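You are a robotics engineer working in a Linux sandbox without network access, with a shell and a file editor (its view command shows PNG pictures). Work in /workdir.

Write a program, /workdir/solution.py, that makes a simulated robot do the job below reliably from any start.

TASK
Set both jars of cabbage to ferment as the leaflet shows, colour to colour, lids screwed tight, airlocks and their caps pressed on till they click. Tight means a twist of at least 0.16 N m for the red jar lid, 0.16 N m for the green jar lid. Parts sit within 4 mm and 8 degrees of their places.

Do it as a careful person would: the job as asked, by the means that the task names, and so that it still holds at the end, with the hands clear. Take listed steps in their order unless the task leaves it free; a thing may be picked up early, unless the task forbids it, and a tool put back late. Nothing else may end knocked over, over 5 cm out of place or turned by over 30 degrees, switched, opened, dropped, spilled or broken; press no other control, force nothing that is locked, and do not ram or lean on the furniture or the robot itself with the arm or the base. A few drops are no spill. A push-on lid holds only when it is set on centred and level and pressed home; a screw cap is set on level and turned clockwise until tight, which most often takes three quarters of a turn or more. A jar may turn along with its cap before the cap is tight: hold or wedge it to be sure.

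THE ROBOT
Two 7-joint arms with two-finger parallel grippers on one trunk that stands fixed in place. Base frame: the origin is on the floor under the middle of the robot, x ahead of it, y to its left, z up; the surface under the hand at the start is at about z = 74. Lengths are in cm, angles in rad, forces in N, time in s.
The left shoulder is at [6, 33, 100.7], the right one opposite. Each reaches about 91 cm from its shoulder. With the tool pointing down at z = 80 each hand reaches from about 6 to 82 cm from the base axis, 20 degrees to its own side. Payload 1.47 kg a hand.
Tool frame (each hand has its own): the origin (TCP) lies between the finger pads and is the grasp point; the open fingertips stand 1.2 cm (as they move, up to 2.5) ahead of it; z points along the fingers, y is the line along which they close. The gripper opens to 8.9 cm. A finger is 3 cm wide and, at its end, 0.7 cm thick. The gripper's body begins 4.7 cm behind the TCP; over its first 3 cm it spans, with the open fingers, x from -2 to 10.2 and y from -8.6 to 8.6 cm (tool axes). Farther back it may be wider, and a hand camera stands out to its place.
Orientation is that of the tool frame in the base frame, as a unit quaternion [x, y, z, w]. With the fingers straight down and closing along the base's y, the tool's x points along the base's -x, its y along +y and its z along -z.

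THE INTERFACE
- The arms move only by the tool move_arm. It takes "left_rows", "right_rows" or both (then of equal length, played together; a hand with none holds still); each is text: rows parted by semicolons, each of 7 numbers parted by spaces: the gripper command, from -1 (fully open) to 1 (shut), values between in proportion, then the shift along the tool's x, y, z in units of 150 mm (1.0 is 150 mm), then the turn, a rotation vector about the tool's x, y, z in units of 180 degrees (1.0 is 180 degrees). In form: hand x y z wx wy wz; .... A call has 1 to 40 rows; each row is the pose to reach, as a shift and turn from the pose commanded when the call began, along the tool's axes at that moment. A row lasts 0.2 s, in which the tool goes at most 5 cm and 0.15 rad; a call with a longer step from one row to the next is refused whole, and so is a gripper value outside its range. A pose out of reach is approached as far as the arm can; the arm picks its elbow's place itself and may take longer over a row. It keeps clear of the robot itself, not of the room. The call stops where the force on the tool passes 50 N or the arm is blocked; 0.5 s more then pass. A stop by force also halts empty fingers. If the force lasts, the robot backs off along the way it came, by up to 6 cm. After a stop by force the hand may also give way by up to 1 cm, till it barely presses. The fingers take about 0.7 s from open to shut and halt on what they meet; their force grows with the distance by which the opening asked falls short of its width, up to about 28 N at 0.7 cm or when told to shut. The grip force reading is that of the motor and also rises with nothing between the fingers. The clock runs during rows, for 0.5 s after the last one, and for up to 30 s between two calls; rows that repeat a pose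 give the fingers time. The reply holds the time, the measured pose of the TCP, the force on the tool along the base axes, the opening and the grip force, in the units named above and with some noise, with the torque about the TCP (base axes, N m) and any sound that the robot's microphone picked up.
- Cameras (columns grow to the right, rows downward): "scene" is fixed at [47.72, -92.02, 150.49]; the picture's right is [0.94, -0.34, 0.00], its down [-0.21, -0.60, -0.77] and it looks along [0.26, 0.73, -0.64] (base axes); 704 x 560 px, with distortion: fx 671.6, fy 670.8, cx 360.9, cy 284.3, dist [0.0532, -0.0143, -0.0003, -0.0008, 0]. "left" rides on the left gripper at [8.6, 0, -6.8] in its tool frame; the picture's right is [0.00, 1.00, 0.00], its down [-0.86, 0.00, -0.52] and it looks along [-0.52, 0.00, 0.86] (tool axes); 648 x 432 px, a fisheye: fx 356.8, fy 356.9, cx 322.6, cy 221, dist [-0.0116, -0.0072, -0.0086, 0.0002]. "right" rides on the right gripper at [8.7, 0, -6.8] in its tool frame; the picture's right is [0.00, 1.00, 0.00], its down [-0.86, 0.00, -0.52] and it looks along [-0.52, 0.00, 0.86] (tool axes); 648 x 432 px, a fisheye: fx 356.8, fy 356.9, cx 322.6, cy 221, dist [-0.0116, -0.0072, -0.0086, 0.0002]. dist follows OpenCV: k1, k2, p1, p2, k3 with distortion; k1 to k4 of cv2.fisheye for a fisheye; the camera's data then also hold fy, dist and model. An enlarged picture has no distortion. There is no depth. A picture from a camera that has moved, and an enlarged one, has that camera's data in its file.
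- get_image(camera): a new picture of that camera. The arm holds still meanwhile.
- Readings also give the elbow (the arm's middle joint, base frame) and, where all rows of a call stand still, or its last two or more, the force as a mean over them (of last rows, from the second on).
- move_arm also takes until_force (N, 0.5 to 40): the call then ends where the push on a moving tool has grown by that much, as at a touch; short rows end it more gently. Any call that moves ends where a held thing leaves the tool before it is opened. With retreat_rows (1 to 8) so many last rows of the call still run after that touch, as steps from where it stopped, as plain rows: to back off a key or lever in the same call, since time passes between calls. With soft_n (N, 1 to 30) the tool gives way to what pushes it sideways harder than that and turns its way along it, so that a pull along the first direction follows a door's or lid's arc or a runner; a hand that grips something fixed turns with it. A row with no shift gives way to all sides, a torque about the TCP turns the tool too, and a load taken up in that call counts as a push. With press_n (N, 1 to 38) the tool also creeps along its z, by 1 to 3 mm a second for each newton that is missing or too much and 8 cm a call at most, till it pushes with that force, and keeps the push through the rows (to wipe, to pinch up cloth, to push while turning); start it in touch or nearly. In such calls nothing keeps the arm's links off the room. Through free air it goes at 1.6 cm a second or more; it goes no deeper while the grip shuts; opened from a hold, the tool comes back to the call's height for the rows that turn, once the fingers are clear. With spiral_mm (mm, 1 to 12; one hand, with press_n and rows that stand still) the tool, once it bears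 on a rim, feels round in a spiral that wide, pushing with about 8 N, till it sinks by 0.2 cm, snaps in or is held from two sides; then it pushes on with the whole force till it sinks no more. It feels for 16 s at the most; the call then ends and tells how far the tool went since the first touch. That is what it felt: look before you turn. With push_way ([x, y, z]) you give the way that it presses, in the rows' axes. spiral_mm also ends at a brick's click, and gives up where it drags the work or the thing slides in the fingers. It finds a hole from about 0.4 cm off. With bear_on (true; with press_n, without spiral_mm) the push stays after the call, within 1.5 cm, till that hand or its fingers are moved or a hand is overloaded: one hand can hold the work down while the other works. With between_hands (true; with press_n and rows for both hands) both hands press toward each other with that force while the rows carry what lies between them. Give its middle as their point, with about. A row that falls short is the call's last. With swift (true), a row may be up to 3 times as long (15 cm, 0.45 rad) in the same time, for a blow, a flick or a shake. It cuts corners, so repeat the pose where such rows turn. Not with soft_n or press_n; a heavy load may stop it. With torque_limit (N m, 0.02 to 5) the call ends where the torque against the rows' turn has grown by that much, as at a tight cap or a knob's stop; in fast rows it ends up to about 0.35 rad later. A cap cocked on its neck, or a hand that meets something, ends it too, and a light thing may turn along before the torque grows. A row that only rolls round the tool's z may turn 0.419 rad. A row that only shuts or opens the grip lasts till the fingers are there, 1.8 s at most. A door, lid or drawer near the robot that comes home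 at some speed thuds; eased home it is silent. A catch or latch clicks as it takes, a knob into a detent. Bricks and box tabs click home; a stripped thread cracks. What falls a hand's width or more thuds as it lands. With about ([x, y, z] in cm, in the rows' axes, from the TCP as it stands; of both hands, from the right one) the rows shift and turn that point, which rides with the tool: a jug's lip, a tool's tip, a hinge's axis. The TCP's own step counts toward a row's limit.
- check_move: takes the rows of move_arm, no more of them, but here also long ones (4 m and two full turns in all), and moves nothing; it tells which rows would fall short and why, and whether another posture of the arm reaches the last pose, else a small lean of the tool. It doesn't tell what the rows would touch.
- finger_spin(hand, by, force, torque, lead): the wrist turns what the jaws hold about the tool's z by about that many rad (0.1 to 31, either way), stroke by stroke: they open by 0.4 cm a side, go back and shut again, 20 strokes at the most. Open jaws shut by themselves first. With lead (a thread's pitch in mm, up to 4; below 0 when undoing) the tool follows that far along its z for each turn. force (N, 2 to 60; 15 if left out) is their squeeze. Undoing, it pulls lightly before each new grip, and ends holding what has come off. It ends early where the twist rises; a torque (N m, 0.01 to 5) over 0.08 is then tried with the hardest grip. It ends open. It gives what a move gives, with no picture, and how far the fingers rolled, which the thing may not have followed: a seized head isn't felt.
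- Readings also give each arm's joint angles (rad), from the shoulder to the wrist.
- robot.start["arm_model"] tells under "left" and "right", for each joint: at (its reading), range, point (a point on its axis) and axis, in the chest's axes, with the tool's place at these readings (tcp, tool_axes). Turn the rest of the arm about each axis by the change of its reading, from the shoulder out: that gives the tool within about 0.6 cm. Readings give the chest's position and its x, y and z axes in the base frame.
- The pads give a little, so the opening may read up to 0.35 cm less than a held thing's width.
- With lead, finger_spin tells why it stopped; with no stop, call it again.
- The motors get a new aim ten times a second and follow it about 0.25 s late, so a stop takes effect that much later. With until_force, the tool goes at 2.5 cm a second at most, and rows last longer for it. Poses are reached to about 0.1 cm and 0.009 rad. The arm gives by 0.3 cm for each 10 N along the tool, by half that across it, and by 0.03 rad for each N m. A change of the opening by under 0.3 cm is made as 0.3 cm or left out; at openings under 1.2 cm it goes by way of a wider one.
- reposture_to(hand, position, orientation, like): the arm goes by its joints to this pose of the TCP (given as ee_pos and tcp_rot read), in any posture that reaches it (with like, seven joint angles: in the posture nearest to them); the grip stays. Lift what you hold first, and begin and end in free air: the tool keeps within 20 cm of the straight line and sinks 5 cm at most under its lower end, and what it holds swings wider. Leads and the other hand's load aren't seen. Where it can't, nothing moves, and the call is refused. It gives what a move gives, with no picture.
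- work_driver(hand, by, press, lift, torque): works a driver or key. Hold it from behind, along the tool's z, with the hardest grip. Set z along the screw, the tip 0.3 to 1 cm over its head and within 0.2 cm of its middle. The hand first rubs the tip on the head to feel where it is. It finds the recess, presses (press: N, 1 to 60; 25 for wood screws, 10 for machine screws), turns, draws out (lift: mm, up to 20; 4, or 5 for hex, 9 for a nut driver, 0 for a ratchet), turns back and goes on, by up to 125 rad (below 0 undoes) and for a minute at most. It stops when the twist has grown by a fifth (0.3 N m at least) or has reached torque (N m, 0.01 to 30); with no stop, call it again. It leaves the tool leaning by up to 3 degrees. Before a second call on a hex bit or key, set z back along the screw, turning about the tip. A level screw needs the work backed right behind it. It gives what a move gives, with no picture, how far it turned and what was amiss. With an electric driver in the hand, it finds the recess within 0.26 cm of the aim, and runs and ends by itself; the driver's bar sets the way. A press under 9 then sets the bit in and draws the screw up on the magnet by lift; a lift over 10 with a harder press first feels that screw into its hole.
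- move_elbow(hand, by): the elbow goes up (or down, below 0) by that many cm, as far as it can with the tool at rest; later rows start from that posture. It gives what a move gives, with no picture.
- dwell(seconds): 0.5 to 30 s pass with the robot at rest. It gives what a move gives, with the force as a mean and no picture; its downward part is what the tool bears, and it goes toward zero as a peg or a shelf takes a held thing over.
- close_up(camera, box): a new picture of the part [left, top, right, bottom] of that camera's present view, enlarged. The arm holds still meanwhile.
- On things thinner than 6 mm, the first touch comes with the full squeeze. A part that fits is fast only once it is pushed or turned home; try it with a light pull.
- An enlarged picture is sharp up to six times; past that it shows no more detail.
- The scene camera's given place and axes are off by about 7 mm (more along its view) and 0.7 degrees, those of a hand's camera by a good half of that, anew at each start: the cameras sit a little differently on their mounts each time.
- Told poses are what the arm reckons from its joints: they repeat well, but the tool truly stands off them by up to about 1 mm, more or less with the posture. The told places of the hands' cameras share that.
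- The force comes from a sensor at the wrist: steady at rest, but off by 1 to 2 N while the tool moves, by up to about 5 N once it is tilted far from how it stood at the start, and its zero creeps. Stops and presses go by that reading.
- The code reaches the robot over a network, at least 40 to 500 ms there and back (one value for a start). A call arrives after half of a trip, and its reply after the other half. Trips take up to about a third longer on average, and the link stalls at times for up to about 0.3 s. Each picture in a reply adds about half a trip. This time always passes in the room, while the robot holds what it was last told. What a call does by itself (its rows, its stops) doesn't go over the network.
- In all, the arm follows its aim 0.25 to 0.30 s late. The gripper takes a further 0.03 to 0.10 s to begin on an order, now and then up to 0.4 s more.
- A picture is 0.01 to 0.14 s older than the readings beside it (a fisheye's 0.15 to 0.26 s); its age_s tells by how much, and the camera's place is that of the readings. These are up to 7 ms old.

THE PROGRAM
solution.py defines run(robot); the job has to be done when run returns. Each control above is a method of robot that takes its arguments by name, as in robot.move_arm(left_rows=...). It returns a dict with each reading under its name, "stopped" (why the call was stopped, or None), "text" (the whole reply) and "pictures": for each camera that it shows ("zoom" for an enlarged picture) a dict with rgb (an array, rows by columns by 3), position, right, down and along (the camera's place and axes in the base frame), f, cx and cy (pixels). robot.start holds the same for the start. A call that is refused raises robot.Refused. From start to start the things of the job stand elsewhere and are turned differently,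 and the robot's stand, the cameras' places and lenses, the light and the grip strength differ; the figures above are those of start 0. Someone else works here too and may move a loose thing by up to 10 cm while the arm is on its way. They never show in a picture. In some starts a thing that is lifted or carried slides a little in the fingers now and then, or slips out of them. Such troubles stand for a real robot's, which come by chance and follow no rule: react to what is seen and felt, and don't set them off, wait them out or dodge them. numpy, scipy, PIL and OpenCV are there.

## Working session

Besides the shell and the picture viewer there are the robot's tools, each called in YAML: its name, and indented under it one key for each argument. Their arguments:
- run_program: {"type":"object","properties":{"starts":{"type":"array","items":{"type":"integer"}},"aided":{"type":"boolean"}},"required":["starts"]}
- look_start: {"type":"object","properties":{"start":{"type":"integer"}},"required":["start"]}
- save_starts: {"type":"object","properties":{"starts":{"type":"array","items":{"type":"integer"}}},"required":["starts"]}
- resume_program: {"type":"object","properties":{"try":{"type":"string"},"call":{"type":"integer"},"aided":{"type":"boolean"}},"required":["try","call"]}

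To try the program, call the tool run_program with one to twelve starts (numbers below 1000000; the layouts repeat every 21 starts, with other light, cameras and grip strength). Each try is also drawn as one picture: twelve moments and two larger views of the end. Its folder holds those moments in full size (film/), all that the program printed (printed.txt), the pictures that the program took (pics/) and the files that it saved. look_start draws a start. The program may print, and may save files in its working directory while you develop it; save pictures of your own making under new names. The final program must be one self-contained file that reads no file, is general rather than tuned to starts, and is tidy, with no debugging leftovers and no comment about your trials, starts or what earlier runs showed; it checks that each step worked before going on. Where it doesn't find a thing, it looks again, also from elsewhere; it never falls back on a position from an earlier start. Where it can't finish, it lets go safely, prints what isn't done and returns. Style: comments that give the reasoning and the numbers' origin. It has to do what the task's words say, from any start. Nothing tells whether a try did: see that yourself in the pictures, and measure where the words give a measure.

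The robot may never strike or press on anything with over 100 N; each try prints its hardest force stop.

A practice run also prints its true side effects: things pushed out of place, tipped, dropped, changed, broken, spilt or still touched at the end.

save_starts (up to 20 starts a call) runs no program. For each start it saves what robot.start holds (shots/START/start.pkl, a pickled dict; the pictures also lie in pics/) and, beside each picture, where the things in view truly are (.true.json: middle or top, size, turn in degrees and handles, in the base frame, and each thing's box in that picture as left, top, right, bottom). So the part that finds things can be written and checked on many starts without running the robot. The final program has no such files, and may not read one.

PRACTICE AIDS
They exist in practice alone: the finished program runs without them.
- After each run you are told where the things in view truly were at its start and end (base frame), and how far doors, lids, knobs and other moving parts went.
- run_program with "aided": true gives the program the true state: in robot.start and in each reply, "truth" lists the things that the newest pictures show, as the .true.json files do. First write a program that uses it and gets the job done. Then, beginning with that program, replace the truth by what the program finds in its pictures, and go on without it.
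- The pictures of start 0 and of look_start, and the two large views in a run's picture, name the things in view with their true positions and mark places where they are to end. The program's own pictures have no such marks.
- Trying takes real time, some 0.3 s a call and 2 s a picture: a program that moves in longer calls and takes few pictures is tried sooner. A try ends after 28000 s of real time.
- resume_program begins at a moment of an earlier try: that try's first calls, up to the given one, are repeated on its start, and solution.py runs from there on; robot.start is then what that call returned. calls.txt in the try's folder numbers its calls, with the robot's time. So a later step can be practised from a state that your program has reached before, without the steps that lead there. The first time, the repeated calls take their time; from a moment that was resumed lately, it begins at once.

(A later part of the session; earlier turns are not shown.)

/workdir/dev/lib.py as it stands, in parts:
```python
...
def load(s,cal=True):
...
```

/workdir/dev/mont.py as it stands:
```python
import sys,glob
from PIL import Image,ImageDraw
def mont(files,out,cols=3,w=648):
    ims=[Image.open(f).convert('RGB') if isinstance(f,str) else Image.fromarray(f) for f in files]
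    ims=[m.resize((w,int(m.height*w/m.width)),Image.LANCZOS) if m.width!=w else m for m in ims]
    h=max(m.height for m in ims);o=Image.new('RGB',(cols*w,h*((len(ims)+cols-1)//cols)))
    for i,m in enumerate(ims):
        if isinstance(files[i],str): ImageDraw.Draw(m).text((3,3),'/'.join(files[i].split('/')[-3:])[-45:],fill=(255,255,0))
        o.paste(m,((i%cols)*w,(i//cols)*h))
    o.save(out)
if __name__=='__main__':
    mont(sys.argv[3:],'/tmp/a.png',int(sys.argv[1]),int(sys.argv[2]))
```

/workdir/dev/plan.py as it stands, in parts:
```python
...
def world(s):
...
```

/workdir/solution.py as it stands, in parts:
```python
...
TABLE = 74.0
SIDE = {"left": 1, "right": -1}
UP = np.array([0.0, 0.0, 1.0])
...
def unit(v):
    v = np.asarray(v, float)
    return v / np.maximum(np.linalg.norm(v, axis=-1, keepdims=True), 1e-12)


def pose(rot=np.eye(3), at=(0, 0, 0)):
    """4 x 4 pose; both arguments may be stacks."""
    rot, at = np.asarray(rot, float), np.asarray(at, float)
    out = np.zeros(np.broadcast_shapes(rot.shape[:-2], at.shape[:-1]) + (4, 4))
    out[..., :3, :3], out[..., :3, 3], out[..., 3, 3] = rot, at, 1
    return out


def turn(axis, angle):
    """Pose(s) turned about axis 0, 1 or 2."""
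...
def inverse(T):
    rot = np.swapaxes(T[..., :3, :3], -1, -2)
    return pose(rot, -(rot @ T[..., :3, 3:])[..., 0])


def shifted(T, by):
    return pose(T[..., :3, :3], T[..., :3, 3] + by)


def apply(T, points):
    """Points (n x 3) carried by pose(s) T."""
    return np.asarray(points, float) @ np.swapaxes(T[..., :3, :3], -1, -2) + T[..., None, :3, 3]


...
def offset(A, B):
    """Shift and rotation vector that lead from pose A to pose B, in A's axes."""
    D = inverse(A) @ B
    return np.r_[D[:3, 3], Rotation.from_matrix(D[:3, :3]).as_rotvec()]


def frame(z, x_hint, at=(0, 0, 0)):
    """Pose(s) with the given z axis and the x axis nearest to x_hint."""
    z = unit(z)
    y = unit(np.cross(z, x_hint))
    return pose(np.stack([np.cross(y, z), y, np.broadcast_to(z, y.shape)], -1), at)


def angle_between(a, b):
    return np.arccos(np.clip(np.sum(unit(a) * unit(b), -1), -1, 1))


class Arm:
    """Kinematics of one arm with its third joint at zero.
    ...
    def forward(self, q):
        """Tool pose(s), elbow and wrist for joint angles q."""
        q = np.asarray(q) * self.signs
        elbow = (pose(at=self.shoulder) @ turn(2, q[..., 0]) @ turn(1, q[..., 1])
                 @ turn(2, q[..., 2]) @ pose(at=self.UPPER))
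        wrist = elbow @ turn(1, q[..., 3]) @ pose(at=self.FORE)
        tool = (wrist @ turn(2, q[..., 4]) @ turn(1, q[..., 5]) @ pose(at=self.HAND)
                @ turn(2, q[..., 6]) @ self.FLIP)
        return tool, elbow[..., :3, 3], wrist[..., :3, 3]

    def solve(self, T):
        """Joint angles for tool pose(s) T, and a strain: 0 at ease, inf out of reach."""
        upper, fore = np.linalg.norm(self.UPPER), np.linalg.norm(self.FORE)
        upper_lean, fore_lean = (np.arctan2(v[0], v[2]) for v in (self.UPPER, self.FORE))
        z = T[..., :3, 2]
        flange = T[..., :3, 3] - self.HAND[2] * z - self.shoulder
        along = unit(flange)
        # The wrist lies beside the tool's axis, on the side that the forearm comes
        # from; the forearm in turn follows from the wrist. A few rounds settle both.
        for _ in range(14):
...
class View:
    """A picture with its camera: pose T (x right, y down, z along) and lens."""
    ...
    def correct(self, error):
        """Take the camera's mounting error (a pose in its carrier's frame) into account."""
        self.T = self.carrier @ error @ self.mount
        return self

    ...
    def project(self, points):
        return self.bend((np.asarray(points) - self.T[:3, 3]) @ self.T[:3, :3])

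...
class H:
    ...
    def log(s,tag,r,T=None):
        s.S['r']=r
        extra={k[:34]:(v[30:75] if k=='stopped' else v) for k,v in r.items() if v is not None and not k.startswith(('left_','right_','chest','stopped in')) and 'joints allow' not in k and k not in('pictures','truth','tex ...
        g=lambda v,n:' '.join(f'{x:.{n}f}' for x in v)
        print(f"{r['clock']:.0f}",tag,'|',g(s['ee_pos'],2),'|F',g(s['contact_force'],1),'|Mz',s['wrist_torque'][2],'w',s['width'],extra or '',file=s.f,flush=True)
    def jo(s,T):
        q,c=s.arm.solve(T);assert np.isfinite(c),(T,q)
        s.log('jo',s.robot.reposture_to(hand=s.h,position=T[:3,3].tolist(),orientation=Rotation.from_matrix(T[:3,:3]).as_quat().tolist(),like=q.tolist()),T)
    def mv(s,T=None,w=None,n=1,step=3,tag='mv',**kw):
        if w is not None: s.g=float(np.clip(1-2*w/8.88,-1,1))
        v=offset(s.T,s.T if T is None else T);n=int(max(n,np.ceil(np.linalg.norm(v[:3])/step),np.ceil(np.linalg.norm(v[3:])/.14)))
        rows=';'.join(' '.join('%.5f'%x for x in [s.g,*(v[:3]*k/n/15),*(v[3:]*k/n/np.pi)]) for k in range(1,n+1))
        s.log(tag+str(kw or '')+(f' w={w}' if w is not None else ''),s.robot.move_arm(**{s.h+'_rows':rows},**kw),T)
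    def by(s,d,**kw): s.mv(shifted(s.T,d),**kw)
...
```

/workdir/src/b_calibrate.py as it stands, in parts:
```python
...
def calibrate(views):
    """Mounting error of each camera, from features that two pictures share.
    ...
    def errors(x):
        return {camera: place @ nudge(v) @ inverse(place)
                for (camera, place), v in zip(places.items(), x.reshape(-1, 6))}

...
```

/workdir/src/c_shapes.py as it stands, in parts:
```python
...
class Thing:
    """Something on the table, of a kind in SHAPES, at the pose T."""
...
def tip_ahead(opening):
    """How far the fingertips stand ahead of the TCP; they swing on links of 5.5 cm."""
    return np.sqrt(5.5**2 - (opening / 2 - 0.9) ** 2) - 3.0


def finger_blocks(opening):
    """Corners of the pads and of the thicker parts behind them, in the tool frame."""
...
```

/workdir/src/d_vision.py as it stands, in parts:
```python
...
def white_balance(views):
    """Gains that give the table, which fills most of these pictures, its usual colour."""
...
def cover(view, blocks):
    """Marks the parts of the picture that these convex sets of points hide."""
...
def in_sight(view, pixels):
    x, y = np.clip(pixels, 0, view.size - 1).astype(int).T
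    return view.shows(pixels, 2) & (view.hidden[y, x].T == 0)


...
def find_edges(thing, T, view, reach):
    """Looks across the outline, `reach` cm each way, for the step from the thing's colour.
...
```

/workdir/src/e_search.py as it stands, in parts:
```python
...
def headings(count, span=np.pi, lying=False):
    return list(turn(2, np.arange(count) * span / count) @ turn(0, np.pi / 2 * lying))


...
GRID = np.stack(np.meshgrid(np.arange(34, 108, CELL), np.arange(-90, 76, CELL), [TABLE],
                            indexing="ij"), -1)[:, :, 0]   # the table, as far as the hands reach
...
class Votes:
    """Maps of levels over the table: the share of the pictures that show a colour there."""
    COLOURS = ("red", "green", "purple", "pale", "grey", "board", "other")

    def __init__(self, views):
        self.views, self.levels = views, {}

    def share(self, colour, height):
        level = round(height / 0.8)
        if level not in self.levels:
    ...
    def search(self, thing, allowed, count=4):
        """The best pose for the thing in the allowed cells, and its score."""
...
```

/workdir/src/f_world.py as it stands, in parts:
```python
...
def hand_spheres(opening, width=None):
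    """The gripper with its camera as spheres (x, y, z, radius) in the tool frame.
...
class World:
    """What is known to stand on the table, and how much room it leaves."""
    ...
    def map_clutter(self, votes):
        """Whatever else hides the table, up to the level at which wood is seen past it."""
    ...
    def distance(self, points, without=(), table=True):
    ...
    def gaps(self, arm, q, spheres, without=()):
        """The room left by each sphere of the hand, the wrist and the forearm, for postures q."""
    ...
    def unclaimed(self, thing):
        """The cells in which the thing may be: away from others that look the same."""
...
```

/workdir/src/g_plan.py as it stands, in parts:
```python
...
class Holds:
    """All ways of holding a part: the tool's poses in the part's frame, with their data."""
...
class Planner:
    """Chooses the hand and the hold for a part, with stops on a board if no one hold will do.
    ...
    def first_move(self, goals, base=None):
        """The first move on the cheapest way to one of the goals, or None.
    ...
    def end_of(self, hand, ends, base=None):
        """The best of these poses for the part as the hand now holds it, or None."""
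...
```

```bash
cd /workdir && cat > src/h_hand.py <<'E'


# ------------------------------------------------------- cameras and hands

class Setback(Exception):
    """A step did not go as planned and has to be taken afresh."""


class Camera:
    def __init__(self, robot, name, hand=None):
        self.robot, self.name, self.hand = robot, name, hand
        self.lens = View(robot.start["pictures"][name], name, hand and hand.T)
        self.error, self.gain = np.eye(4), self.lens.gain

    @property
    def mount(self):
        return self.error @ self.lens.mount

    def prepare(self, view, with_load):
        view.correct(self.error).gain = self.gain
        hand = self.hand
        if hand:
            view.hidden[:] = 0
            cover(view, [apply(view.carrier, block) for block in finger_blocks(hand.width)])
            if hand.load and with_load:
                cover(view, [apply(view.carrier @ hand.hold, p.points) for p in hand.load.solids])
        return view

    def preview(self):
        """The camera's present place and blind spots, without a new picture."""
        if self.hand:
            self.lens.carrier = self.hand.T
        return self.prepare(self.lens, True)

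    def picture(self, of=None, with_load=True):
        """A new picture, enlarged round the given points."""
        time.sleep(0.3)   # a picture is up to 0.26 s older than the readings
        if of is None:
            picture = self.robot.get_image(camera=self.name)["pictures"][self.name]
        else:
            pixels = np.clip(self.preview().project(of), 0, self.lens.size - 1)
            margin = 12 + 0.2 * np.ptp(pixels, axis=0).max()
            box = np.clip([pixels.min(0) - margin, pixels.max(0) + margin], 0, self.lens.size - 1)
            reply = self.robot.close_up(camera=self.name, box=box.astype(int).ravel().tolist())
            picture = reply["pictures"]["zoom"]
        return self.prepare(View(picture, self.name, self.hand and self.hand.T), with_load)


class Hand:
    PARK = np.array([-0.1, -0.5, 0, 2.0, 0, 1.64, 0])   # 38 cm over the table, before its edge
    LEVERS = np.array([85, 85, 60, 65, 28, 28, 12])   # the most cm per rad that a joint moves the hand

    def __init__(self, robot, name, world):
        self.robot, self.name, self.world = robot, name, world
        self.arm = Arm(name, robot.start)
        self.read(robot.start)
        self.asked = OPEN
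        self.load, self.hold = None, None   # the part in the fingers, and its pose in the tool frame
        self.camera = Camera(robot, name, self)

    def read(self, reply):
        def reading(key):
            return np.array(reply[f"{self.name}_{key}"], float)

        self.T = pose(Rotation.from_quat(reading("tcp_rot")).as_matrix(), reading("ee_pos"))
        self.q, self.width = reading("joint angles"), float(reading("width"))
        self.force, self.torque = reading("contact_force"), reading("wrist_torque")
        self.stopped, self.heard = reply.get("stopped") or "", str(reply.get("heard"))

    def call(self, control, **arguments):
        try:
            self.read(getattr(self.robot, control)(**arguments))
        except self.robot.Refused as refusal:
            raise Setback(str(refusal)) from refusal

    def glide(self, goal, speed=12.0, spin=0.6, **stops):
        """Goes straight to the pose, at so many cm and rad a second. Tells if it was stopped."""
        way = offset(self.T, goal)
        seconds = max(np.linalg.norm(way[:3]) / speed, np.linalg.norm(way[3:]) / spin)
        count = int(np.clip(np.ceil(seconds / 0.2), 1, 40))
        way /= [15] * 3 + [np.pi] * 3
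        rows = [[1 - 2 * self.asked / OPEN, *way * (k + 1) / count] for k in range(count)]
        text = ";".join(" ".join(f"{value:.5f}" for value in row) for row in rows)
        self.call("move_arm", **{f"{self.name}_rows": text}, **stops)
        return bool(self.stopped)

    def aim(self, goal):
        """Goes to a pose near by, and corrects what the arm sags or falls short."""
        for _ in range(3):
            way = offset(self.T, goal)
            if np.linalg.norm(way[:3]) + 6 * np.linalg.norm(way[3:]) < 0.07:
                break
            self.glide(goal, 8)

    def grip(self, opening):
        if opening != self.asked:
            self.asked = opening
            self.glide(self.T)

    def swing(self, q):
        T = self.arm.forward(q)[0]
        self.call("reposture_to", hand=self.name, position=T[:3, 3].tolist(), like=q.tolist(),
                  orientation=Rotation.from_matrix(T[:3, :3]).as_quat().tolist())

    def room(self, q):
        """The least room round the hand and its load in postures q.

        Height over the table counts a third only, so that moves pass well over anything
        small that the cameras have missed.
        """
        spheres = hand_spheres(self.width)
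        if self.load:
            points = apply(self.hold, self.load.points[::5])
            points = np.vstack([points, (points + points[::-1]) / 2])
            spheres = np.vstack([spheres, np.c_[points, np.zeros(len(points))]])
        heights = apply(self.arm.forward(q)[0], spheres[:, :3])[..., 2] - spheres[:, 3] - TABLE
        return np.minimum(self.world.gaps(self.arm, q, spheres, [self.load]).min(-1),
                          heights.min(-1) / 3)

    def travel(self, goal):
        """Goes to a tool pose or a posture, by way of raised postures where things stand between."""
        if goal.ndim == 2:
            goal, strain = self.arm.solve(goal)
            if not np.isfinite(strain):
                raise Setback("out of reach")
        ends = np.array([self.q, goal])
        places, rooms = self.arm.forward(ends)[0], self.room(ends)

        def length(a, b):
            return np.linalg.norm((a - b) * self.LEVERS)

        def lack(a, b):
            """How far the room falls short of 2 cm; near the two ends it may be as tight as there."""
            q = np.linspace(a, b, 2 + int(length(a, b) / 1.5))
            away = np.linalg.norm(self.arm.forward(q)[0][:, None, :3, 3] - places[:, :3, 3], axis=-1)
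            return max(np.max(np.minimum(np.min(rooms - 0.25 + 0.15 * away, 1), 2) - self.room(q)), 0)

        legs = []
        for q, T in zip(ends, places):
            inward = unit((self.arm.shoulder - T[:3, 3]) * (1 - UP))
            vias, strain = self.arm.solve(shifted(T, [
                UP * up + inward * near - T[:3, 2] * back
                for up, near, back in product((2, 6, 12, 20, 30), (0, 5, 14), (0, 5))]))
            legs.append([(q, 0)] + [(via, lack(q, via)) for via in vias[np.isfinite(strain)]])
        routes = sorted(((length(ends[0], a) + length(a, b) + length(b, goal)
                          + 15 * sum(via is not leg[0][0] for via, leg in zip((a, b), legs))
                          + 300 * (first + last), a, b)
                         for (a, first), (b, last) in product(*legs)), key=lambda route: route[0])
        best = (np.inf,)
        for cost, a, b in routes[:300]:
            if cost < best[0]:
                best = min(best, (cost + 300 * lack(a, b), a, b), key=lambda route: route[0])
        for q in (*best[1:], goal):
            if length(self.q, q) > 0.5:
                self.swing(q)
                if self.stopped:
                    raise Setback(self.stopped)

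    def park(self):
        if np.abs(self.q - self.PARK).max() > 0.1:
            self.travel(self.PARK)

    def camera_poses(self, eyes, targets, rolls):
        """Tool poses that put the camera at the eyes, looking at the targets."""
        out = np.subtract(targets, self.arm.shoulder)
        heading = np.arctan2(out[..., 1], out[..., 0]) + rolls
        right = np.stack([np.sin(heading), -np.cos(heading), 0 * heading], -1)
        return frame(np.subtract(targets, eyes), right, eyes) @ inverse(self.camera.mount)
E
cat > src/i_eyes.py <<'E'


# ---------------------------------------------------------- finding things

class Lookout:
    """Keeps the world up to date with the cameras."""

    def __init__(self, robot, world, hands):
        self.world, self.hands = world, hands
        self.scene = Camera(robot, "scene")
        self.calibrated = False

    def only(self, hand):
        """One hand works at a time; the other keeps out of its way."""
        for other in self.hands:
            if other is not hand:
                other.park()

    def survey(self):
        """Pictures of the whole table: three slanting views a hand, then some from straight above."""
        self.only(None)
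        views = [self.scene.picture()]
        for hand in self.hands:
            side = np.array([1, SIDE[hand.name], 1])
            eyes = side * [(66, 44, 122), (85, 38, 113), (74, 8, 119), (61, 22, 103)] - (0, 4, 0)
            targets = side * [(70, 47, TABLE), (80, 42, TABLE), (70, 6, TABLE)] - (0, 4, 0)
            tools = hand.camera_poses(eyes[:3], targets, side[1] * np.array([0, 0, 0.3]))
            *slanting, above = hand.arm.solve(np.array([*tools, frame(-UP, (1, 0, 0), eyes[3])]))[0]
            rolls = (0,) if self.calibrated else (-2.1, 0, 2.1)
            if not hand.load:
                hand.grip(OPEN)
            for q in slanting + [np.r_[above[:6], roll] for roll in rolls]:
                hand.travel(q)
                views.append(hand.camera.picture())
            hand.park()
        if not self.calibrated:
            errors, self.calibrated = calibrate(views), True
            for camera in (self.scene, *(hand.camera for hand in self.hands)):
                own = [view for view in views if view.camera == camera.name]
                camera.error, camera.gain = errors[camera.name], white_balance(own)
                for view in own:
                    camera.prepare(view, True)
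        return views

    def take_stock(self):
        votes = Votes(self.survey())
        for thing in self.world.things:
            thing.T = votes.search(thing, self.world.unclaimed(thing))[0]
        self.world.map_clutter(votes)

    def two_views(self, thing):
        """Pictures of the thing's place from two sides, by the hand that gets there best."""
        centre = thing.centre
        # From steep above, the walls of a standing jar mirror the table and hide the cabbage.
        liked = 0.9 if thing.kind == "jar" and thing.T[2, 2] > 0.8 else 0.45
        around, slant, rolls, far = np.array(list(product(
            np.arange(12) * np.pi / 6, (0.25, 0.55, 0.9), np.arange(-3, 4) * 0.6, (0, 8, 16)))).T
        ways = np.c_[np.sin(slant) * np.cos(around), np.sin(slant) * np.sin(around), np.cos(slant)]
        eyes = centre + ways * (18 + thing.radius + far)[:, None]
        sight = centre + ways[:, None] * np.arange(2.5, 25, 1.5)[:, None]
        blocked = np.maximum(2 - self.world.distance(sight, [thing], table=False).min(1), 0)
        options = []
        for hand in self.hands:
            # The fingers stand in the lower half of the picture, so aim the upper half.
            tools = (hand.camera_poses(eyes, centre, rolls) @ hand.camera.mount @ turn(0, -0.12)
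                     @ inverse(hand.camera.mount))
            q, cost = hand.arm.solve(tools)
            cost += 2 * blocked + 2 * np.abs(slant - liked) + 0.06 * far + 50 * bool(hand.load)
            cost[np.isfinite(cost)] += np.where(hand.room(q[np.isfinite(cost)]) > 2.2, 0, np.inf)
            options.append((cost + 0.03 * np.linalg.norm(centre - hand.arm.shoulder), q, hand))
        cost, q, hand = min(options, key=lambda option: np.sort(option[0])[:12].sum())
        self.only(hand)
        views = []
        for _ in range(2):
            k = np.argmin(cost + 0.35 * np.abs(q - hand.q).max(1))
            if np.isfinite(cost[k]):
                hand.travel(q[k])
                views.append(hand.camera.picture())
                cost = cost + 5 * np.maximum(0.7 - angle_between(ways, ways[k]), 0)
        return views

    def locate(self, thing):
        """Finds the thing's exact pose from close by; if it is gone, searches ever wider."""
        allowed = self.world.unclaimed(thing)
        for attempt in range(6):
            views = []
            if thing.T is not None:
                views = self.two_views(thing)
                before = thing.centre
                thing.T, score = settle(thing, thing.T, views)
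                if score > SURE[thing.kind] and np.linalg.norm(thing.centre - before) < 3:
                    return views
                if attempt:
                    allowed &= np.linalg.norm((GRID - before)[..., :2], axis=-1) > 2
            if attempt % 2 or not views:
                views = self.survey()
            thing.T = Votes(views).search(thing, allowed)[0]
        thing.T = None
        raise Setback(f"the {thing} is nowhere to be seen")
E
cat >> src/e_search.py <<'E'


SURE = dict(stand=0.4, jar=0.33, weight=0.4, lid=0.45, airlock=0.45, float=0.45, cap=0.45)
E
cat > src/j_job.py <<'E'


# ----------------------------------------------------------------- the job

TIGHT = 0.25   # N m: half as much again as is asked for


class Job:
    def __init__(self, robot):
        self.world = World()
        self.hands = [Hand(robot, name, self.world) for name in SIDE]
        self.lookout = Lookout(robot, self.world, self.hands)
        self.stand = Thing("stand")
        # Large things come first, so that a small one is not taken for a piece of them.
        self.world.things = [self.stand, Thing("board"), Thing("board"), Thing("leaflet")] + [
            Thing(kind, None if kind in ("weight", "float") else colour)
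            for kind in ORDER for colour in CABBAGE]
        self.fitted = {}   # (kind, colour of the set): the part that is in place

    def loose(self):
        return [thing for thing in self.world.things
                if thing.kind in ORDER and thing not in self.fitted.values()]

    def base(self, kind, colour):
        return self.stand if kind == "jar" else self.fitted[SEATS[kind].base, colour]

    @staticmethod
    def seat(kind, colour, base_pose, height):
        side = {"red": -POCKET, "green": POCKET}[colour] if kind == "jar" else 0
        return base_pose @ pose(at=(side, 0, height))

    # ---- taking and leaving

    def plan(self, thing, goals, base=None, without=()):
        for skew in (0, 0.3, 0.6):
            move = Planner(self.world, self.hands, thing, skew, without).first_move(goals, base)
            if move:
                return move
        return None

    def pick(self, thing, move):
        hand = move.hand
        self.lookout.only(hand)
        hand.grip(move.opening)
        hand.travel(move.grasp @ pose(at=(0, 0, -move.back - STANDOFF)))
        T, agreed = fit(thing, thing.T, [hand.camera.picture()], (0.5, 0.3, 0.2), [0.1] * 3 + [0.01] * 3)
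        if agreed.mean() < 0.5 * SURE[thing.kind] or np.linalg.norm((T - thing.T)[:3, 3]) > 0.6:
            raise Setback(f"the {thing} has moved")
        hand.glide(move.grasp, until_force=6)
        if np.linalg.norm(offset(hand.T, move.grasp)[:3]) < 0.5:
            hand.grip(0)
            if abs(hand.width - move.width) < 0.5 or thing.kind == "jar" and hand.width > 5.5:
                hand.load, hand.hold = thing, inverse(move.hold)
                hand.glide(shifted(hand.T, UP * 3), 6)
                return self.check_load(hand, hand.width)
        self.let_go(hand, move)
        raise Setback(f"the fingers did not get hold of the {thing}")

    @staticmethod
    def check_load(hand, width):
        hand.load.T = hand.T @ hand.hold
        if hand.width < max(width - 0.6, 0.4):
            thing, hand.load = hand.load, None
            thing.T = shifted(thing.T, UP * (TABLE + BOARD - thing.T[2, 3]))
            raise Setback(f"the {thing} slipped out of the fingers")

    def let_go(self, hand, move):
        if hand.load:
            hand.load.T, hand.load = hand.T @ hand.hold, None
        hand.grip(move.opening)
        ways = hand.T @ pose(at=np.outer(move.back + np.array([1.5, 0.2, -1]), -UP))
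        hand.glide(ways[np.argmax(np.isfinite(hand.arm.solve(ways)[1]))], 8)

    def measure_hold(self, hand):
        """Sees how the part sits in the fingers: it may have slid, or swung between the pads."""
        thing, T = hand.load, hand.T @ hand.hold
        view = hand.camera.picture(apply(T, thing.points), with_load=False)
        trials = [fit(thing, T, [view], (0.8, 0.5, 0.3, 0.2, 0.12), (0.4, 0.2, 0.4, 1e-3, swing, 1e-3),
                      hand.T[:3, :3]) for swing in (1e-3, 0.3)]
        T, agreed = trials[int(trials[1][1].mean() > 1.1 * trials[0][1].mean())]
        if agreed.mean() > 0.25:
            hand.hold = inverse(hand.T) @ T
        thing.T = hand.T @ hand.hold

    def end_pose(self, hand, ends, base=None):
        end = Planner(self.world, self.hands, hand.load).end_of(hand, ends, base)
        if end is None:
            raise Setback(f"the {hand.load} cannot be set down as it is held")
        return end

    def put_down(self, move):
        hand = move.hand
        hand.travel(shifted(self.end_pose(hand, move.ends), UP * 3) @ inverse(hand.hold))
        self.check_load(hand, move.width)
        self.measure_hold(hand)
        tool = self.end_pose(hand, move.ends) @ inverse(hand.hold)
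        if not hand.glide(shifted(tool, UP * 0.6), until_force=4):
            hand.glide(shifted(tool, UP * -0.6), 0.6, until_force=3)
        self.let_go(hand, move)

    # ---- fitting

    def sight_base(self, hand, tool, base):
        """Measures the base and the held part with the tool turned as it will be for fitting.

        Both are then seen by the same camera in the same attitude, so that what is left of
        the camera's and the arm's errors drops out of the step from one to the other.
        """
        steps = np.arange(-12, 13, 2.0)
        shifts = np.array(list(product(steps, steps, (0, 2, 5, 9))))
        q, cost = hand.arm.solve(shifted(tool, shifts))
        shifts, q, cost = (a[np.isfinite(cost)] for a in (shifts, q, cost))
        top = max(piece.high for piece, _ in base.marks)
        points = np.vstack([piece.points for piece, _ in base.marks])
        points = apply(base.T, points[points[:, 2] > top - 1.5])
        view = hand.camera.preview()
        seen = apply(hand.T @ inverse(shifted(tool, shifts)), points[::3])
        cost = (0.3 * cost + 0.06 * np.linalg.norm(shifts, axis=1)
                - 3 * in_sight(view, view.project(seen)).mean(1)
                + 9 * np.maximum(1.2 - hand.room(q), 0))
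        ways = (tool @ hand.camera.mount)[:3, 3] + shifts - points.mean(0)
        views = []
        for _ in range(2):
            k = np.argmin(cost)
            hand.travel(q[k])
            views.append(hand.camera.picture(None if base is self.stand else points))
            cost = cost + 4 * np.maximum(0.5 - angle_between(ways, ways[k]), 0)
        return fit(base, base.T, views, (0.8, 0.5, 0.3, 0.2, 0.12), (1, 1, 0.15, 1e-4, 1e-4, 0.2))

    def insert(self, move, colour):
        hand, thing = move.hand, move.hand.load
        kind, seat, base = thing.kind, SEATS[thing.kind], self.base(thing.kind, colour)
        over = UP * (seat.rim - seat.set)
        end = self.end_pose(hand, move.ends, base)
        T, agreed = self.sight_base(hand, shifted(end, over + UP * 0.8) @ inverse(hand.hold), base)
        self.check_load(hand, move.width)
        if agreed.mean() < 0.25:
            raise Setback(f"the {base} is not where it was")
        end, base.T = T @ inverse(base.T) @ end, T
        self.measure_hold(hand)
        hand.travel(shifted(end, over + UP * 0.8) @ inverse(hand.hold))
        for reach, angle in [(0, 0)] + list(product((0.15, 0.3), np.arange(6) * np.pi / 3)):
            tool = shifted(end, (reach * np.cos(angle), reach * np.sin(angle), 0)) @ inverse(hand.hold)
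            hand.aim(shifted(tool, over + UP * 0.4))
            hand.glide(shifted(tool, UP * (0 if kind == "float" else -0.4)), 0.5, until_force=3)
            self.check_load(hand, move.width)
            if thing.T[2, 3] - end[2, 3] < 0.5:
                return
            hand.glide(shifted(hand.T, UP * (tool[2, 3] + 0.4 - hand.T[2, 3]) + over), 4)
        raise Setback(f"the {thing} does not go onto the {base}")

    def screw(self, hand, lid):
        lid.T, hand.load = hand.T @ hand.hold, None
        for _ in range(2):
            hand.call("finger_spin", hand=hand.name, by=10, force=30, torque=TIGHT, lead=4)
            hand.asked = hand.width
            if "torque" in hand.stopped:
                return
        raise Setback(f"the {lid} does not get tight")

    def press(self, move, thing):
        """Presses an airlock or a cap on: in the grip as hard as that holds, then from above."""
        hand = move.hand
        clicked = "snap" in hand.heard
        if not clicked:
            hand.glide(shifted(hand.T, UP * -1.2), 0.5, until_force=15)
            clicked = "snap" in hand.heard
        T = thing.T
        self.let_go(hand, move)
        thing.T = T
        if not clicked:
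            hand.grip(2.3)
            tips = apply(pose(hand.T[:3, :3]), [(x, 0, tip_ahead(2.3)) for x in (-1.5, 1.5)])
            lowest = tips[tips[:, 2] < tips[:, 2].min() + 0.1].mean(0)
            top = apply(thing.T, [(0, 0, thing.points[:, 2].max())])[0]
            tool = pose(hand.T[:3, :3], top - lowest)
            hand.travel(shifted(tool, UP * 0.7))
            hand.glide(shifted(tool, UP * -1.8), 0.5, until_force=36)
            clicked = "snap" in hand.heard
            hand.glide(shifted(tool, UP * 1), 4)
        if not clicked:
            raise Setback(f"the {thing} did not click")

    def install(self, kind, colour):
        base, seat = self.base(kind, colour), SEATS[kind]
        goal = self.seat(kind, colour, base.T, seat.set)
        thing = min((t for t in self.loose() if t.kind == kind and t.colour in (None, colour)),
                    key=lambda t: np.inf if t.T is None else np.linalg.norm(t.centre - goal[:3, 3]))
        for _ in range(8):
            try:
                self.lookout.locate(thing)
                goal = self.seat(kind, colour, base.T, seat.set)
                move = self.plan(thing, goal @ headings(12 if kind == "weight" else 1), base)
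                if not move:
                    raise Setback(f"no way to take the {thing}")
                self.pick(thing, move)
                if not move.final:
                    self.put_down(move)
                    continue
                self.insert(move, colour)
                if kind == "lid":
                    self.screw(move.hand, thing)
                if kind in ("airlock", "cap"):
                    self.press(move, thing)
                else:
                    self.let_go(move.hand, move)
                thing.T = frame(UP, thing.T[:3, 0], self.seat(kind, colour, base.T, seat.home)[:3, 3])
                self.fitted[kind, colour] = thing
                return True
            except Setback as setback:
                print(setback)
                if any(hand.load for hand in self.hands):
                    return False
        return False

    def run(self):
        self.lookout.take_stock()
        for kind, colour in product(ORDER, CABBAGE):
            if not self.install(kind, colour):
                return
        self.lookout.only(None)


def run(robot):
    Job(robot).run()
E
cat > dev/probe.py <<'E'


# ---------------- development probe (not part of the final program)
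import pickle,traceback,os,sys
_L=open('log.txt','w');_S=dict(clock=0,n=0,truth={},ims=[],job=None)
def _g(v,n=2): return ' '.join(f'{x:.{n}f}' for x in np.ravel(v))
def _log(*a): print(f"{_S['clock']:.0f} c{_S['n']}",*a,file=_L,flush=True)
_NAMES={'jar stand':('stand',None),'red cabbage jar':('jar','red'),'white cabbage jar':('jar','green'),'glass weight':('weight',None),'airlock float':('float',None),'red jar lid':('lid','red'),'green jar lid':('lid','green'),'red airlock':('airlock','red'),'green airlock':('airlock','green'),'red airlock cap':('cap','red'),'green airlock cap':('cap','green')}
def _err(th,T=None):
    T=th.T if T is None else T
    if T is None: return 'none'
    c=apply(T,[th.middle])[0];ts=[t for t in _S['truth'] if _NAMES.get(t['name'])==(th.kind,th.colour)];tilt=np.degrees(angle_between(T[:3,2],UP))
    if not ts: return f'at {_g(c,1)} t{tilt:.0f}'
    t=min(ts,key=lambda t:np.linalg.norm(c-t['centre']));return f"at {_g(c,1)} t{tilt:.0f} err {_g(c-t['centre'])} t{t['tilt']}"
class _Robot:
    def __init__(s,r): s.r=r;s.start=r.start;s.Refused=r.Refused
    def __getstate__(s): return {}
    def __getattr__(s,k):
        if k.startswith('__') or k=='r': raise AttributeError(k)
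        def f(**kw):
            _S['n']+=1;r=getattr(s.r,k)(**kw)
            if r.get('truth'): _S['truth']=r['truth']
            if 'clock' in r:
                _S['clock']=r['clock'];h=kw.get('hand') or ('left' if 'left_rows' in kw else 'right')
                ex={a:b for a,b in kw.items() if a in('until_force','torque_limit','press_n','by')}
                ex.update({a[:30]:(str(b).split(':',1)[-1][:48] if a=='stopped' else b) for a,b in r.items() if b is not None and not a.startswith(('left_','right_','chest','stopped in')) and 'joints allow' not in a and a not in('pictures','truth','text','clock')})
                if k=='reposture_to' and np.abs(np.subtract(kw['like'],r[h+'_joint angles'])).max()>.03: ex['dq']=_g(np.subtract(kw['like'],r[h+'_joint angles']))
                _log('  .',h[0],k[:4],_g(r[h+'_ee_pos']),'F',_g(r[h+'_contact_force'],1),'M',_g(r[h+'_wrist_torque']),'w',r[h+'_width'],ex or '')
            return r
        return f
def _draw(v,th,T,text,size=240):
    c=apply(T,[th.middle])[0];u=v.project(c);r=min((th.radius*1.2+.5)*v.f[0]/np.linalg.norm(c-v.T[:3,3]),v.size.max()*.6);k=size/2/r
    if r>v.size.max()*.5: u=v.size/2
    im=cv2.warpAffine(np.uint8(v.rgb*(1-.35*v.hidden[...,None])),np.array([[k,0,size/2-k*u[0]],[0,k,size/2-k*u[1]]]),(size,size));f=lambda p:(v.project(p)-u)*k+size/2
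    p,n,g,cl=find_edges(th,T,v,.2)
    for a,w,d in zip(f(p),cl,g): cv2.circle(im,tuple(np.int32(a*8)),8,(0,255,255) if w>.4 and abs(d)<.1 else (0,0,255),-1,cv2.LINE_AA,3)
    cv2.putText(im,f"{_S['clock']:.0f} {text}",(2,12),0,.42,(255,255,255),1,cv2.LINE_AA)
    cv2.imwrite(f"o{len(_S['ims']):03d}_{text.split()[0]}_{th.kind}.jpg",im[...,::-1]);_S['ims'].append(0)
_fit,_settle=fit,settle
def fit(th,T,views,*a,**k):
    r=_fit(th,T,views,*a,**k);f=sys._getframe(1)
    while f.f_code.co_name.startswith('<'): f=f.f_back
    who=f.f_code.co_name
    if who not in('settle','search'):
        _log(who,th,f'{r[1].mean():.2f} n{len(r[1])} d',_g(r[0][:3,3]-T[:3,3]),f'r{np.degrees(np.linalg.norm(offset(T,r[0])[3:])):.1f}',_err(th,r[0]))
        for v in views: _draw(v,th,r[0],f'{who} {r[1].mean():.2f}')
    return r
def settle(th,T,views):
    r=_settle(th,T,views);who=sys._getframe(1).f_code.co_name
    if who not in('search','<listcomp>','<genexpr>'):
        _log(who,th,f'{r[1]:.2f} d',_g(apply(r[0],[th.middle])-apply(T,[th.middle]),1),_err(th,r[0]))
        for v in views: _draw(v,th,r[0],f'{who} {r[1]:.2f}')
    return r
def _wrap(cls,name,after=None,before=None):
    f=getattr(cls,name)
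    def g(*a,**k):
        if before: before(*a,**k)
        r=f(*a,**k)
        if after: after(r,*a,**k)
        return r
    setattr(cls,name,g)
_wrap(Job,'plan',lambda m,j,th,*a,**k:_log('PLAN',th,m and f"{m.hand.name} tilt {np.degrees(np.arccos(-m.grasp[2,2]*.99999)):.0f} hold {np.degrees(np.arccos(-m.hold[2,2]))*(-1 if m.hold[2,0]<-.01 else 1):.0f} w{m.width} open {m.opening:.1f} final {m.final} cost {m.cost:.1f}"))
def _checkpoint(j,kind,colour):
    _log('==== STEP',kind,colour);pickle.dump(j,open(f"state_{_S['n']}.pkl",'wb')) if 0 else None
    st=dict(T=[t.T for t in j.world.things],clutter=None if j.world.clutter is None else np.float16(j.world.clutter),fitted={k:j.world.things.index(v) for k,v in j.fitted.items()},cams={c.name:(c.error,c.gain) for c in(j.lookout.scene,*(h.camera for h in j.hands))},asked=[h.asked for h in j.hands])
    _S.setdefault('states',{'start':_S['start']})[_S['n']]=st;pickle.dump(_S['states'],open('states.pkl','wb'))
_install=Job.install
def _inst(j,kind,colour):
    if (kind,colour) in j.fitted: return True
    if STOP and (kind,colour)==STOP: raise SystemExit
    _checkpoint(j,kind,colour);return _install(j,kind,colour)
Job.install=_inst
_wrap(Setback,'__init__',before=lambda s,*a:_log('SETBACK',*a))
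_run=run
def run(robot):
    R=_Robot(robot);t0=time.process_time()
    if 'pictures' not in robot.start or not robot.start['pictures'] or robot.start.get('clock',1)>0:
        sts=pickle.load(open(RESUME[0],'rb'));st=sts[RESUME[1]];R.start=sts['start'];_S['n']=RESUME[1]
        def stock(lo):
            j=_S['job'];r=R.dwell(seconds=.5);lo.calibrated=True
            for t,T in zip(j.world.things,st['T']): t.T=T
            j.world.clutter=None if st['clutter'] is None else np.float64(st['clutter']);j.fitted.update({k:j.world.things[i] for k,i in st['fitted'].items()})
            for c in(lo.scene,*(h.camera for h in j.hands)): c.error,c.gain=st['cams'][c.name]
            for h,a in zip(j.hands,st['asked']): h.read(r);h.asked=a
        Lookout.take_stock=stock
    _S['start']={k:v for k,v in R.start.items()}
    _wrap(Job,'__init__',lambda r,j,*a:_S.update(job=j))
    try: _run(R)
    except SystemExit: pass
    except Exception: _log(traceback.format_exc());print(traceback.format_exc()[-600:])
    _log('END cpu',round(time.process_time()-t0))
E
cat > dev/build.sh <<'E'
# usage: build.sh [final] | build.sh 'STOP=("lid","red")' 'RESUME=("/workdir/runs/X/states.pkl",N)'
cd /workdir
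if [ "$1" = final ]; then cat src/*.py > solution.py; else (cat src/*.py; echo; echo "STOP=RESUME=None"; for a in "$@"; do echo "$a"; done; cat dev/probe.py) > solution.py; fi
python3 -c "import ast;ast.parse(open('solution.py').read())"
E
bash dev/build.sh
```

```text
(no output)
```

run_program:
  starts: [5,7]
  aided: true

```text
start 5: the program ran to its end; ended at 322 s after 158 calls; force stops 0; side effects: none; picture: runs/012_start5/film.png
truly, at the start (base frame, cm): jar stand middle [64.3, -12.9, 75.6], turned -98.0 degrees; red cabbage jar middle [58.0, 9.3, 82.4], turned -151.0 degrees; glass weight middle [49.7, 5.9, 76.3], turned 0.0 degrees; airlock float middle [63.9, 19.6, 77.5], turned -94.0 degrees; white cabbage jar middle [49.1, -48.3, 82.4], turned -136.0 degrees; glass weight middle [44.8, -23.9, 75.5], turned -76.0 degrees; airlock float middle [61.0, -40.9, 77.5], turned -90.0 degrees; red jar lid middle [61.0, -47.3, 76.9], turned -103.0 degrees; red airlock middle [85.4, 30.2, 75.6], turned 76.0 degrees; red airlock cap middle [74.9, -53.8, 75.6], turned 115.0 degrees; green jar lid middle [48.4, -3.5, 75.3], turned -179.0 degrees; green airlock middle [67.1, -57.7, 75.6], turned -161.0 degrees; green airlock cap middle [56.4, 26.9, 76.3], turned -147.0 degrees; fermenting set right board middle [60.0, -40.9, 74.8], turned -90.0 degrees; fermenting set left board middle [62.9, 19.7, 74.8], turned -94.0 degrees
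truly, at the end (base frame, cm): jar stand middle [64.3, -12.9, 75.6], turned -98.0 degrees; red cabbage jar middle [58.0, 9.3, 82.4], turned -151.0 degrees; glass weight middle [49.7, 5.9, 76.3], turned 0.0 degrees; airlock float middle [63.9, 19.6, 77.5], turned -94.0 degrees; white cabbage jar middle [49.1, -48.3, 82.4], turned -136.0 degrees; glass weight middle [44.8, -23.9, 75.5], turned -76.0 degrees; airlock float middle [61.0, -40.9, 77.5], turned -90.0 degrees; red jar lid middle [61.0, -47.3, 76.9], turned -103.0 degrees; red airlock middle [85.4, 30.2, 75.6], turned 76.0 degrees; red airlock cap middle [74.9, -53.8, 75.6], turned 115.0 degrees; green jar lid middle [48.4, -3.5, 75.3], turned -179.0 degrees; green airlock middle [67.1, -57.7, 75.6], turned -161.0 degrees; green airlock cap middle [56.4, 26.9, 76.3], turned -147.0 degrees; fermenting set left board middle [62.9, 19.7, 74.8], turned -94.0 degrees; fermenting set leaflet middle [94.9, -7.3, 87.3], turned -90.0 degrees
the fingers did not get hold of the red jar
the fingers did not get hold of the red jar
the fingers did not get hold of the red jar
the fingers did not get hold of the red jar
the fingers did not get hold of the red jar
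the fingers did not get hold of the red jar
the fingers did not get hold of the red jar
the fingers did not get hold of the red jar

start 7: the program ran to its end; ended at 227 s after 129 calls; force stops 0; side effects: none; picture: runs/012_start7/film.png
truly, at the start (base frame, cm): jar stand middle [65.9, 6.1, 75.6], turned -86.0 degrees; red cabbage jar middle [82.1, 41.9, 80.8], turned 124.0 degrees; glass weight middle [71.4, 44.7, 77.1], turned 69.0 degrees; airlock float middle [64.5, 35.5, 77.5], turned -90.0 degrees; white cabbage jar middle [67.8, -16.0, 82.4], turned -45.0 degrees; glass weight middle [66.1, -33.1, 77.1], turned 137.0 degrees; airlock float middle [63.1, -27.3, 77.5], turned -88.0 degrees; red jar lid middle [48.1, -15.5, 76.4], turned 169.0 degrees; red airlock middle [43.3, 28.4, 75.6], turned 143.0 degrees; red airlock cap middle [68.8, -41.3, 75.6], turned -13.0 degrees; green jar lid middle [49.6, 14.5, 75.3], turned 144.0 degrees; green airlock middle [83.7, -34.3, 75.6], turned -88.0 degrees; green airlock cap middle [64.9, 47.8, 76.3], turned 104.0 degrees; folded green t-shirt middle [59.1, -61.9, 79.2], turned -90.0 degrees; folded grey t-shirt middle [59.7, -62.5, 77.1], turned -89.0 degrees; folded red t-shirt middle [60.0, -62.0, 75.0], turned -91.0 degrees
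truly, at the end (base frame, cm): jar stand middle [65.9, 6.1, 75.6], turned -86.0 degrees; red cabbage jar middle [82.1, 41.9, 80.8], turned 124.0 degrees; glass weight middle [71.4, 44.7, 77.1], turned 69.0 degrees; airlock float middle [64.5, 35.5, 77.5], turned -90.0 degrees; white cabbage jar middle [67.8, -16.0, 82.4], turned -45.0 degrees; glass weight middle [66.1, -33.1, 77.1], turned 137.0 degrees; airlock float middle [63.1, -27.3, 77.5], turned -88.0 degrees; red jar lid middle [48.1, -15.5, 76.4], turned 169.0 degrees; red airlock middle [43.3, 28.4, 75.6], turned 143.0 degrees; red airlock cap middle [68.8, -41.3, 75.6], turned -13.0 degrees; green jar lid middle [49.6, 14.5, 75.3], turned 144.0 degrees; green airlock middle [83.7, -34.3, 75.6], turned -88.0 degrees; green airlock cap middle [64.9, 47.8, 76.3], turned 104.0 degrees; fermenting set left board middle [63.5, 35.5, 74.8], turned -90.0 degrees; fermenting set leaflet middle [93.5, 9.0, 87.3], turned -81.0 degrees
the fingers did not get hold of the red jar
the fingers did not get hold of the red jar
the fingers did not get hold of the red jar
the fingers did not get hold of the red jar
the fingers did not get hold of the red jar
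the fingers did not get hold of the red jar
the fingers did not get hold of the red jar
the fingers did not get hold of the red jar
```

```bash
cd /workdir; sed -n '1,4p;17,36p' runs/012_start7/log.txt | cut -c1-170; grep until runs/012*/log.txt | cut -c20-120 | head -12
```

```text
4 c1   . l repo 37.65 36.19 114.36 F 0.0 0.2 -0.1 M -0.02 0.00 0.01 w 8.89 
5 c2   . l repo 37.65 36.20 114.37 F 0.2 0.2 0.0 M -0.02 0.03 0.00 w 8.89 
8 c3   . r repo 37.60 -36.15 114.42 F 0.3 -0.1 0.1 M 0.02 0.02 -0.01 w 8.89 
9 c4   . r repo 37.62 -36.18 114.41 F 0.0 -0.1 0.1 M 0.01 -0.01 -0.01 w 8.89 
38 c24   . l repo 37.63 36.18 114.39 F 0.0 -0.1 -0.1 M 0.03 -0.01 0.01 w 8.89 
40 c25   . r repo 63.10 -47.53 111.24 F 0.3 0.3 0.4 M -0.04 0.06 -0.03 w 8.89 {'dq': '-0.06 -0.00 0.06 0.00 0.02 -0.00 -0.01'}
41 c26   . r repo 63.08 -47.48 111.32 F 0.3 0.3 0.2 M -0.03 0.04 -0.03 w 8.89 {'dq': '-0.06 0.00 0.06 -0.00 0.02 0.00 -0.01'}
43 c28   . r repo 79.84 -42.30 103.27 F 0.5 0.1 0.5 M 0.00 0.08 -0.01 w 8.89 
44 c29   . r repo 79.84 -42.34 103.22 F 0.3 0.0 0.2 M 0.00 0.05 0.00 w 8.89 
46 c31   . r repo 69.21 -11.77 108.97 F 0.4 0.3 0.1 M -0.05 0.05 -0.01 w 8.89 
48 c32   . r repo 69.17 -11.66 109.09 F 0.4 0.5 0.0 M -0.07 0.05 -0.03 w 8.89 
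52 c34   . r repo 60.97 -25.97 102.99 F 0.1 0.6 0.4 M -0.06 0.01 0.00 w 8.89 {'dq': '0.05 0.00 -0.06 -0.01 0.02 0.00 -0.01'}
53 c35   . r repo 60.98 -26.07 102.99 F 0.3 0.2 0.0 M -0.03 0.05 0.00 w 8.89 {'dq': '0.05 0.00 -0.06 -0.01 0.01 0.00 -0.01'}
57 c37   . r repo 61.02 -25.97 102.98 F 0.2 0.0 0.1 M 0.00 0.03 0.00 w 8.89 {'dq': '-0.03 -0.00 0.03 0.00 -0.01 0.00 0.01'}
58 c38   . r repo 61.02 -25.99 102.99 F 0.1 -0.1 -0.1 M 0.02 0.03 0.00 w 8.89 {'dq': '-0.03 -0.00 0.03 0.00 -0.01 0.00 0.01'}
61 c40   . r repo 61.03 -25.97 102.99 F 0.2 0.3 0.0 M -0.04 0.03 0.00 w 8.89 {'dq': '-0.05 0.00 0.06 -0.00 -0.02 0.00 0.01'}
62 c41   . r repo 61.03 -25.97 102.99 F 0.2 0.3 -0.2 M -0.05 0.03 0.00 w 8.89 {'dq': '-0.05 0.00 0.06 -0.00 -0.02 0.00 0.01'}
66 c43   . r repo 37.65 -36.21 114.44 F 0.1 -0.2 0.3 M 0.03 0.03 0.00 w 8.89 
67 c44   . r repo 37.67 -36.19 114.42 F 0.5 0.0 0.0 M 0.00 0.07 0.00 w 8.89 
67 c44 ==== STEP jar red
91 c45   . l repo 74.82 48.76 93.81 F 0.0 1.5 0.7 M -0.13 0.03 -0.07 w 8.89 
92 c46   . l repo 74.79 48.72 93.80 F 0.2 1.3 0.7 M -0.13 0.05 -0.09 w 8.89 
95 c48   . l repo 78.26 31.96 93.14 F -0.3 -0.1 -0.3 M 0.03 -0.06 -0.01 w 8.89 
96 c49   . l repo 78.25 31.90 93.11 F -0.3 -0.4 -0.2 M 0.06 -0.06 0.01 w 8.89 
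.txt:122 c57   . r move 57.98 9.18 84.64 F 0.3 -0.4 0.3 M 0.01 0.02 0.00 w 7.59 {'until_force': 6, 's
.txt:152 c71   . r move 58.00 9.13 84.65 F -0.3 -0.5 0.4 M 0.03 0.01 -0.01 w 7.59 {'until_force': 6, 
.txt:179 c85   . r move 58.04 9.16 84.63 F 0.7 0.5 0.3 M -0.06 0.08 0.00 w 7.59 {'until_force': 6, 's
.txt:209 c100   . r move 58.03 9.16 84.66 F 0.2 0.4 0.1 M -0.06 0.01 0.01 w 7.59 {'until_force': 6, '
.txt:237 c114   . r move 58.09 9.22 84.64 F 0.5 -0.1 0.2 M 0.04 -0.01 0.00 w 7.59 {'until_force': 6, 
.txt:263 c128   . r move 57.96 9.20 84.63 F -0.1 -0.4 0.0 M 0.04 -0.03 0.00 w 7.59 {'until_force': 6,
.txt:292 c143   . r move 58.04 9.17 84.64 F -0.2 -0.2 0.8 M 0.00 -0.03 0.00 w 7.59 {'until_force': 6,
.txt:320 c157   . r move 58.00 9.18 84.64 F 0.1 -0.3 0.4 M 0.01 0.00 0.01 w 7.59 {'until_force': 6, '
.txt:106 c55   . l move 81.37 41.31 83.34 F 0.1 -0.1 0.1 M 0.03 0.01 0.00 w 7.6 {'until_force': 6, 's
.txt:121 c64   . l move 81.45 41.34 83.34 F -0.5 0.1 1.1 M -0.03 -0.04 -0.01 w 7.6 {'until_force': 6,
.txt:139 c75   . l move 81.49 41.31 83.37 F -1.3 0.2 0.5 M -0.02 -0.07 -0.01 w 7.6 {'until_force': 6,
.txt:156 c86   . l move 81.45 41.37 83.37 F -0.8 -0.6 1.7 M 0.05 -0.02 0.02 w 7.6 {'until_force': 6, 
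```

```bash
cd /workdir && grep -v "  \. " runs/012_start7/log.txt | head -6| cut -c1-170;  grep -v "  \. " runs/012_start5/log.txt | head -6| cut -c1-170; grep -B3 -A3 "c57 " runs/012_start5/log.txt
```

```text
67 c44 ==== STEP jar red
96 c50 locate red jar 0.49 d 0.0 -0.1 0.0 at 82.0 41.7 80.9 t0 err -0.07 -0.18 0.05 t0
96 c50 PLAN red jar left tilt 15 hold 15 w6.0 open 7.6 final True cost 0.3
100 c54 pick red jar 0.44 n88 d -0.01 -0.01 0.03 r0.4 at 82.0 41.7 80.9 t0 err -0.06 -0.15 0.08 t0
108 c56 SETBACK the fingers did not get hold of the red jar
112 c60 locate red jar 0.50 d 0.0 -0.0 0.0 at 82.0 41.7 80.9 t0 err -0.06 -0.19 0.05 t0
76 c44 ==== STEP jar red
104 c50 locate red jar 0.48 d -0.1 -0.1 0.0 at 58.0 9.2 82.5 t0 err -0.02 -0.12 0.05 t0
104 c50 PLAN red jar right tilt 0 hold 0 w6.0 open 7.6 final True cost 0.0
116 c56 pick red jar 0.47 n88 d 0.03 -0.06 -0.11 r0.1 at 58.0 9.1 82.3 t0 err 0.02 -0.17 -0.06 t0
124 c58 SETBACK the fingers did not get hold of the red jar
135 c65 locate red jar 0.46 d -0.0 -0.0 0.0 at 58.0 9.1 82.5 t0 err -0.04 -0.17 0.05 t0
114 c54   . r repo 58.02 9.08 93.88 F -0.1 -0.2 -0.1 M 0.02 0.00 0.00 w 7.59 
116 c55   . r repo 58.03 9.19 93.88 F -0.1 -0.1 0.0 M 0.00 -0.01 -0.01 w 7.59 
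116 c56 pick red jar 0.47 n88 d 0.03 -0.06 -0.11 r0.1 at 58.0 9.1 82.3 t0 err 0.02 -0.17 -0.06 t0
122 c57   . r move 57.98 9.18 84.64 F 0.3 -0.4 0.3 M 0.01 0.02 0.00 w 7.59 {'until_force': 6, 'stopped': ' the force on the tool changed by as much as was'}
124 c58   . r move 57.94 9.17 95.26 F 0.0 0.0 -0.5 M -0.01 0.01 -0.01 w 7.59 
124 c58 SETBACK the fingers did not get hold of the red jar
127 c59   . r repo 37.75 -36.12 114.48 F -0.2 0.0 -0.7 M 0.00 -0.03 0.00 w 7.59 
```

```bash
cd /workdir && cat > /tmp/t.py <<'E'
exec(open('dev/lib.py').read())
for k in ORDER:
    H=Holds(Thing(k,'red'),0);print(k,len(H.cost),np.isfinite(H.cost).sum(),H.cost.dtype)
H=Holds(Thing('jar','red'),0);i=np.flatnonzero(H.tool[:,2,2]<-.9999)[:3];print(H.tool[i,2,3],H.cost[i],H.back[i])
print(Thing('jar','red').distance(apply(H.tool[i[0]],H.spheres[i[0]][:,:3]))[20:32], H.spheres[i[0]][20:30])
E
python3 /tmp/t.py
```

```text
Traceback (most recent call last):
  File "/tmp/t.py", line 3, in <module>
    H=Holds(Thing(k,'red'),0);print(k,len(H.cost),np.isfinite(H.cost).sum(),H.cost.dtype)
  File "src/g_plan.py", line 56, in __init__
    gaps = thing.distance(apply(self.tool, self.spheres[..., :3]).reshape(-1, 3))
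  File "src/c_shapes.py", line 88, in distance
    local = apply(inverse(self.T), points)
                  ~~~~~~~^^^^^^^^
  File "src/a_geometry.py", line 42, in inverse
    rot = np.swapaxes(T[..., :3, :3], -1, -2)
                      ~^^^^^^^^^^^^^
TypeError: 'NoneType' object is not subscriptable
```

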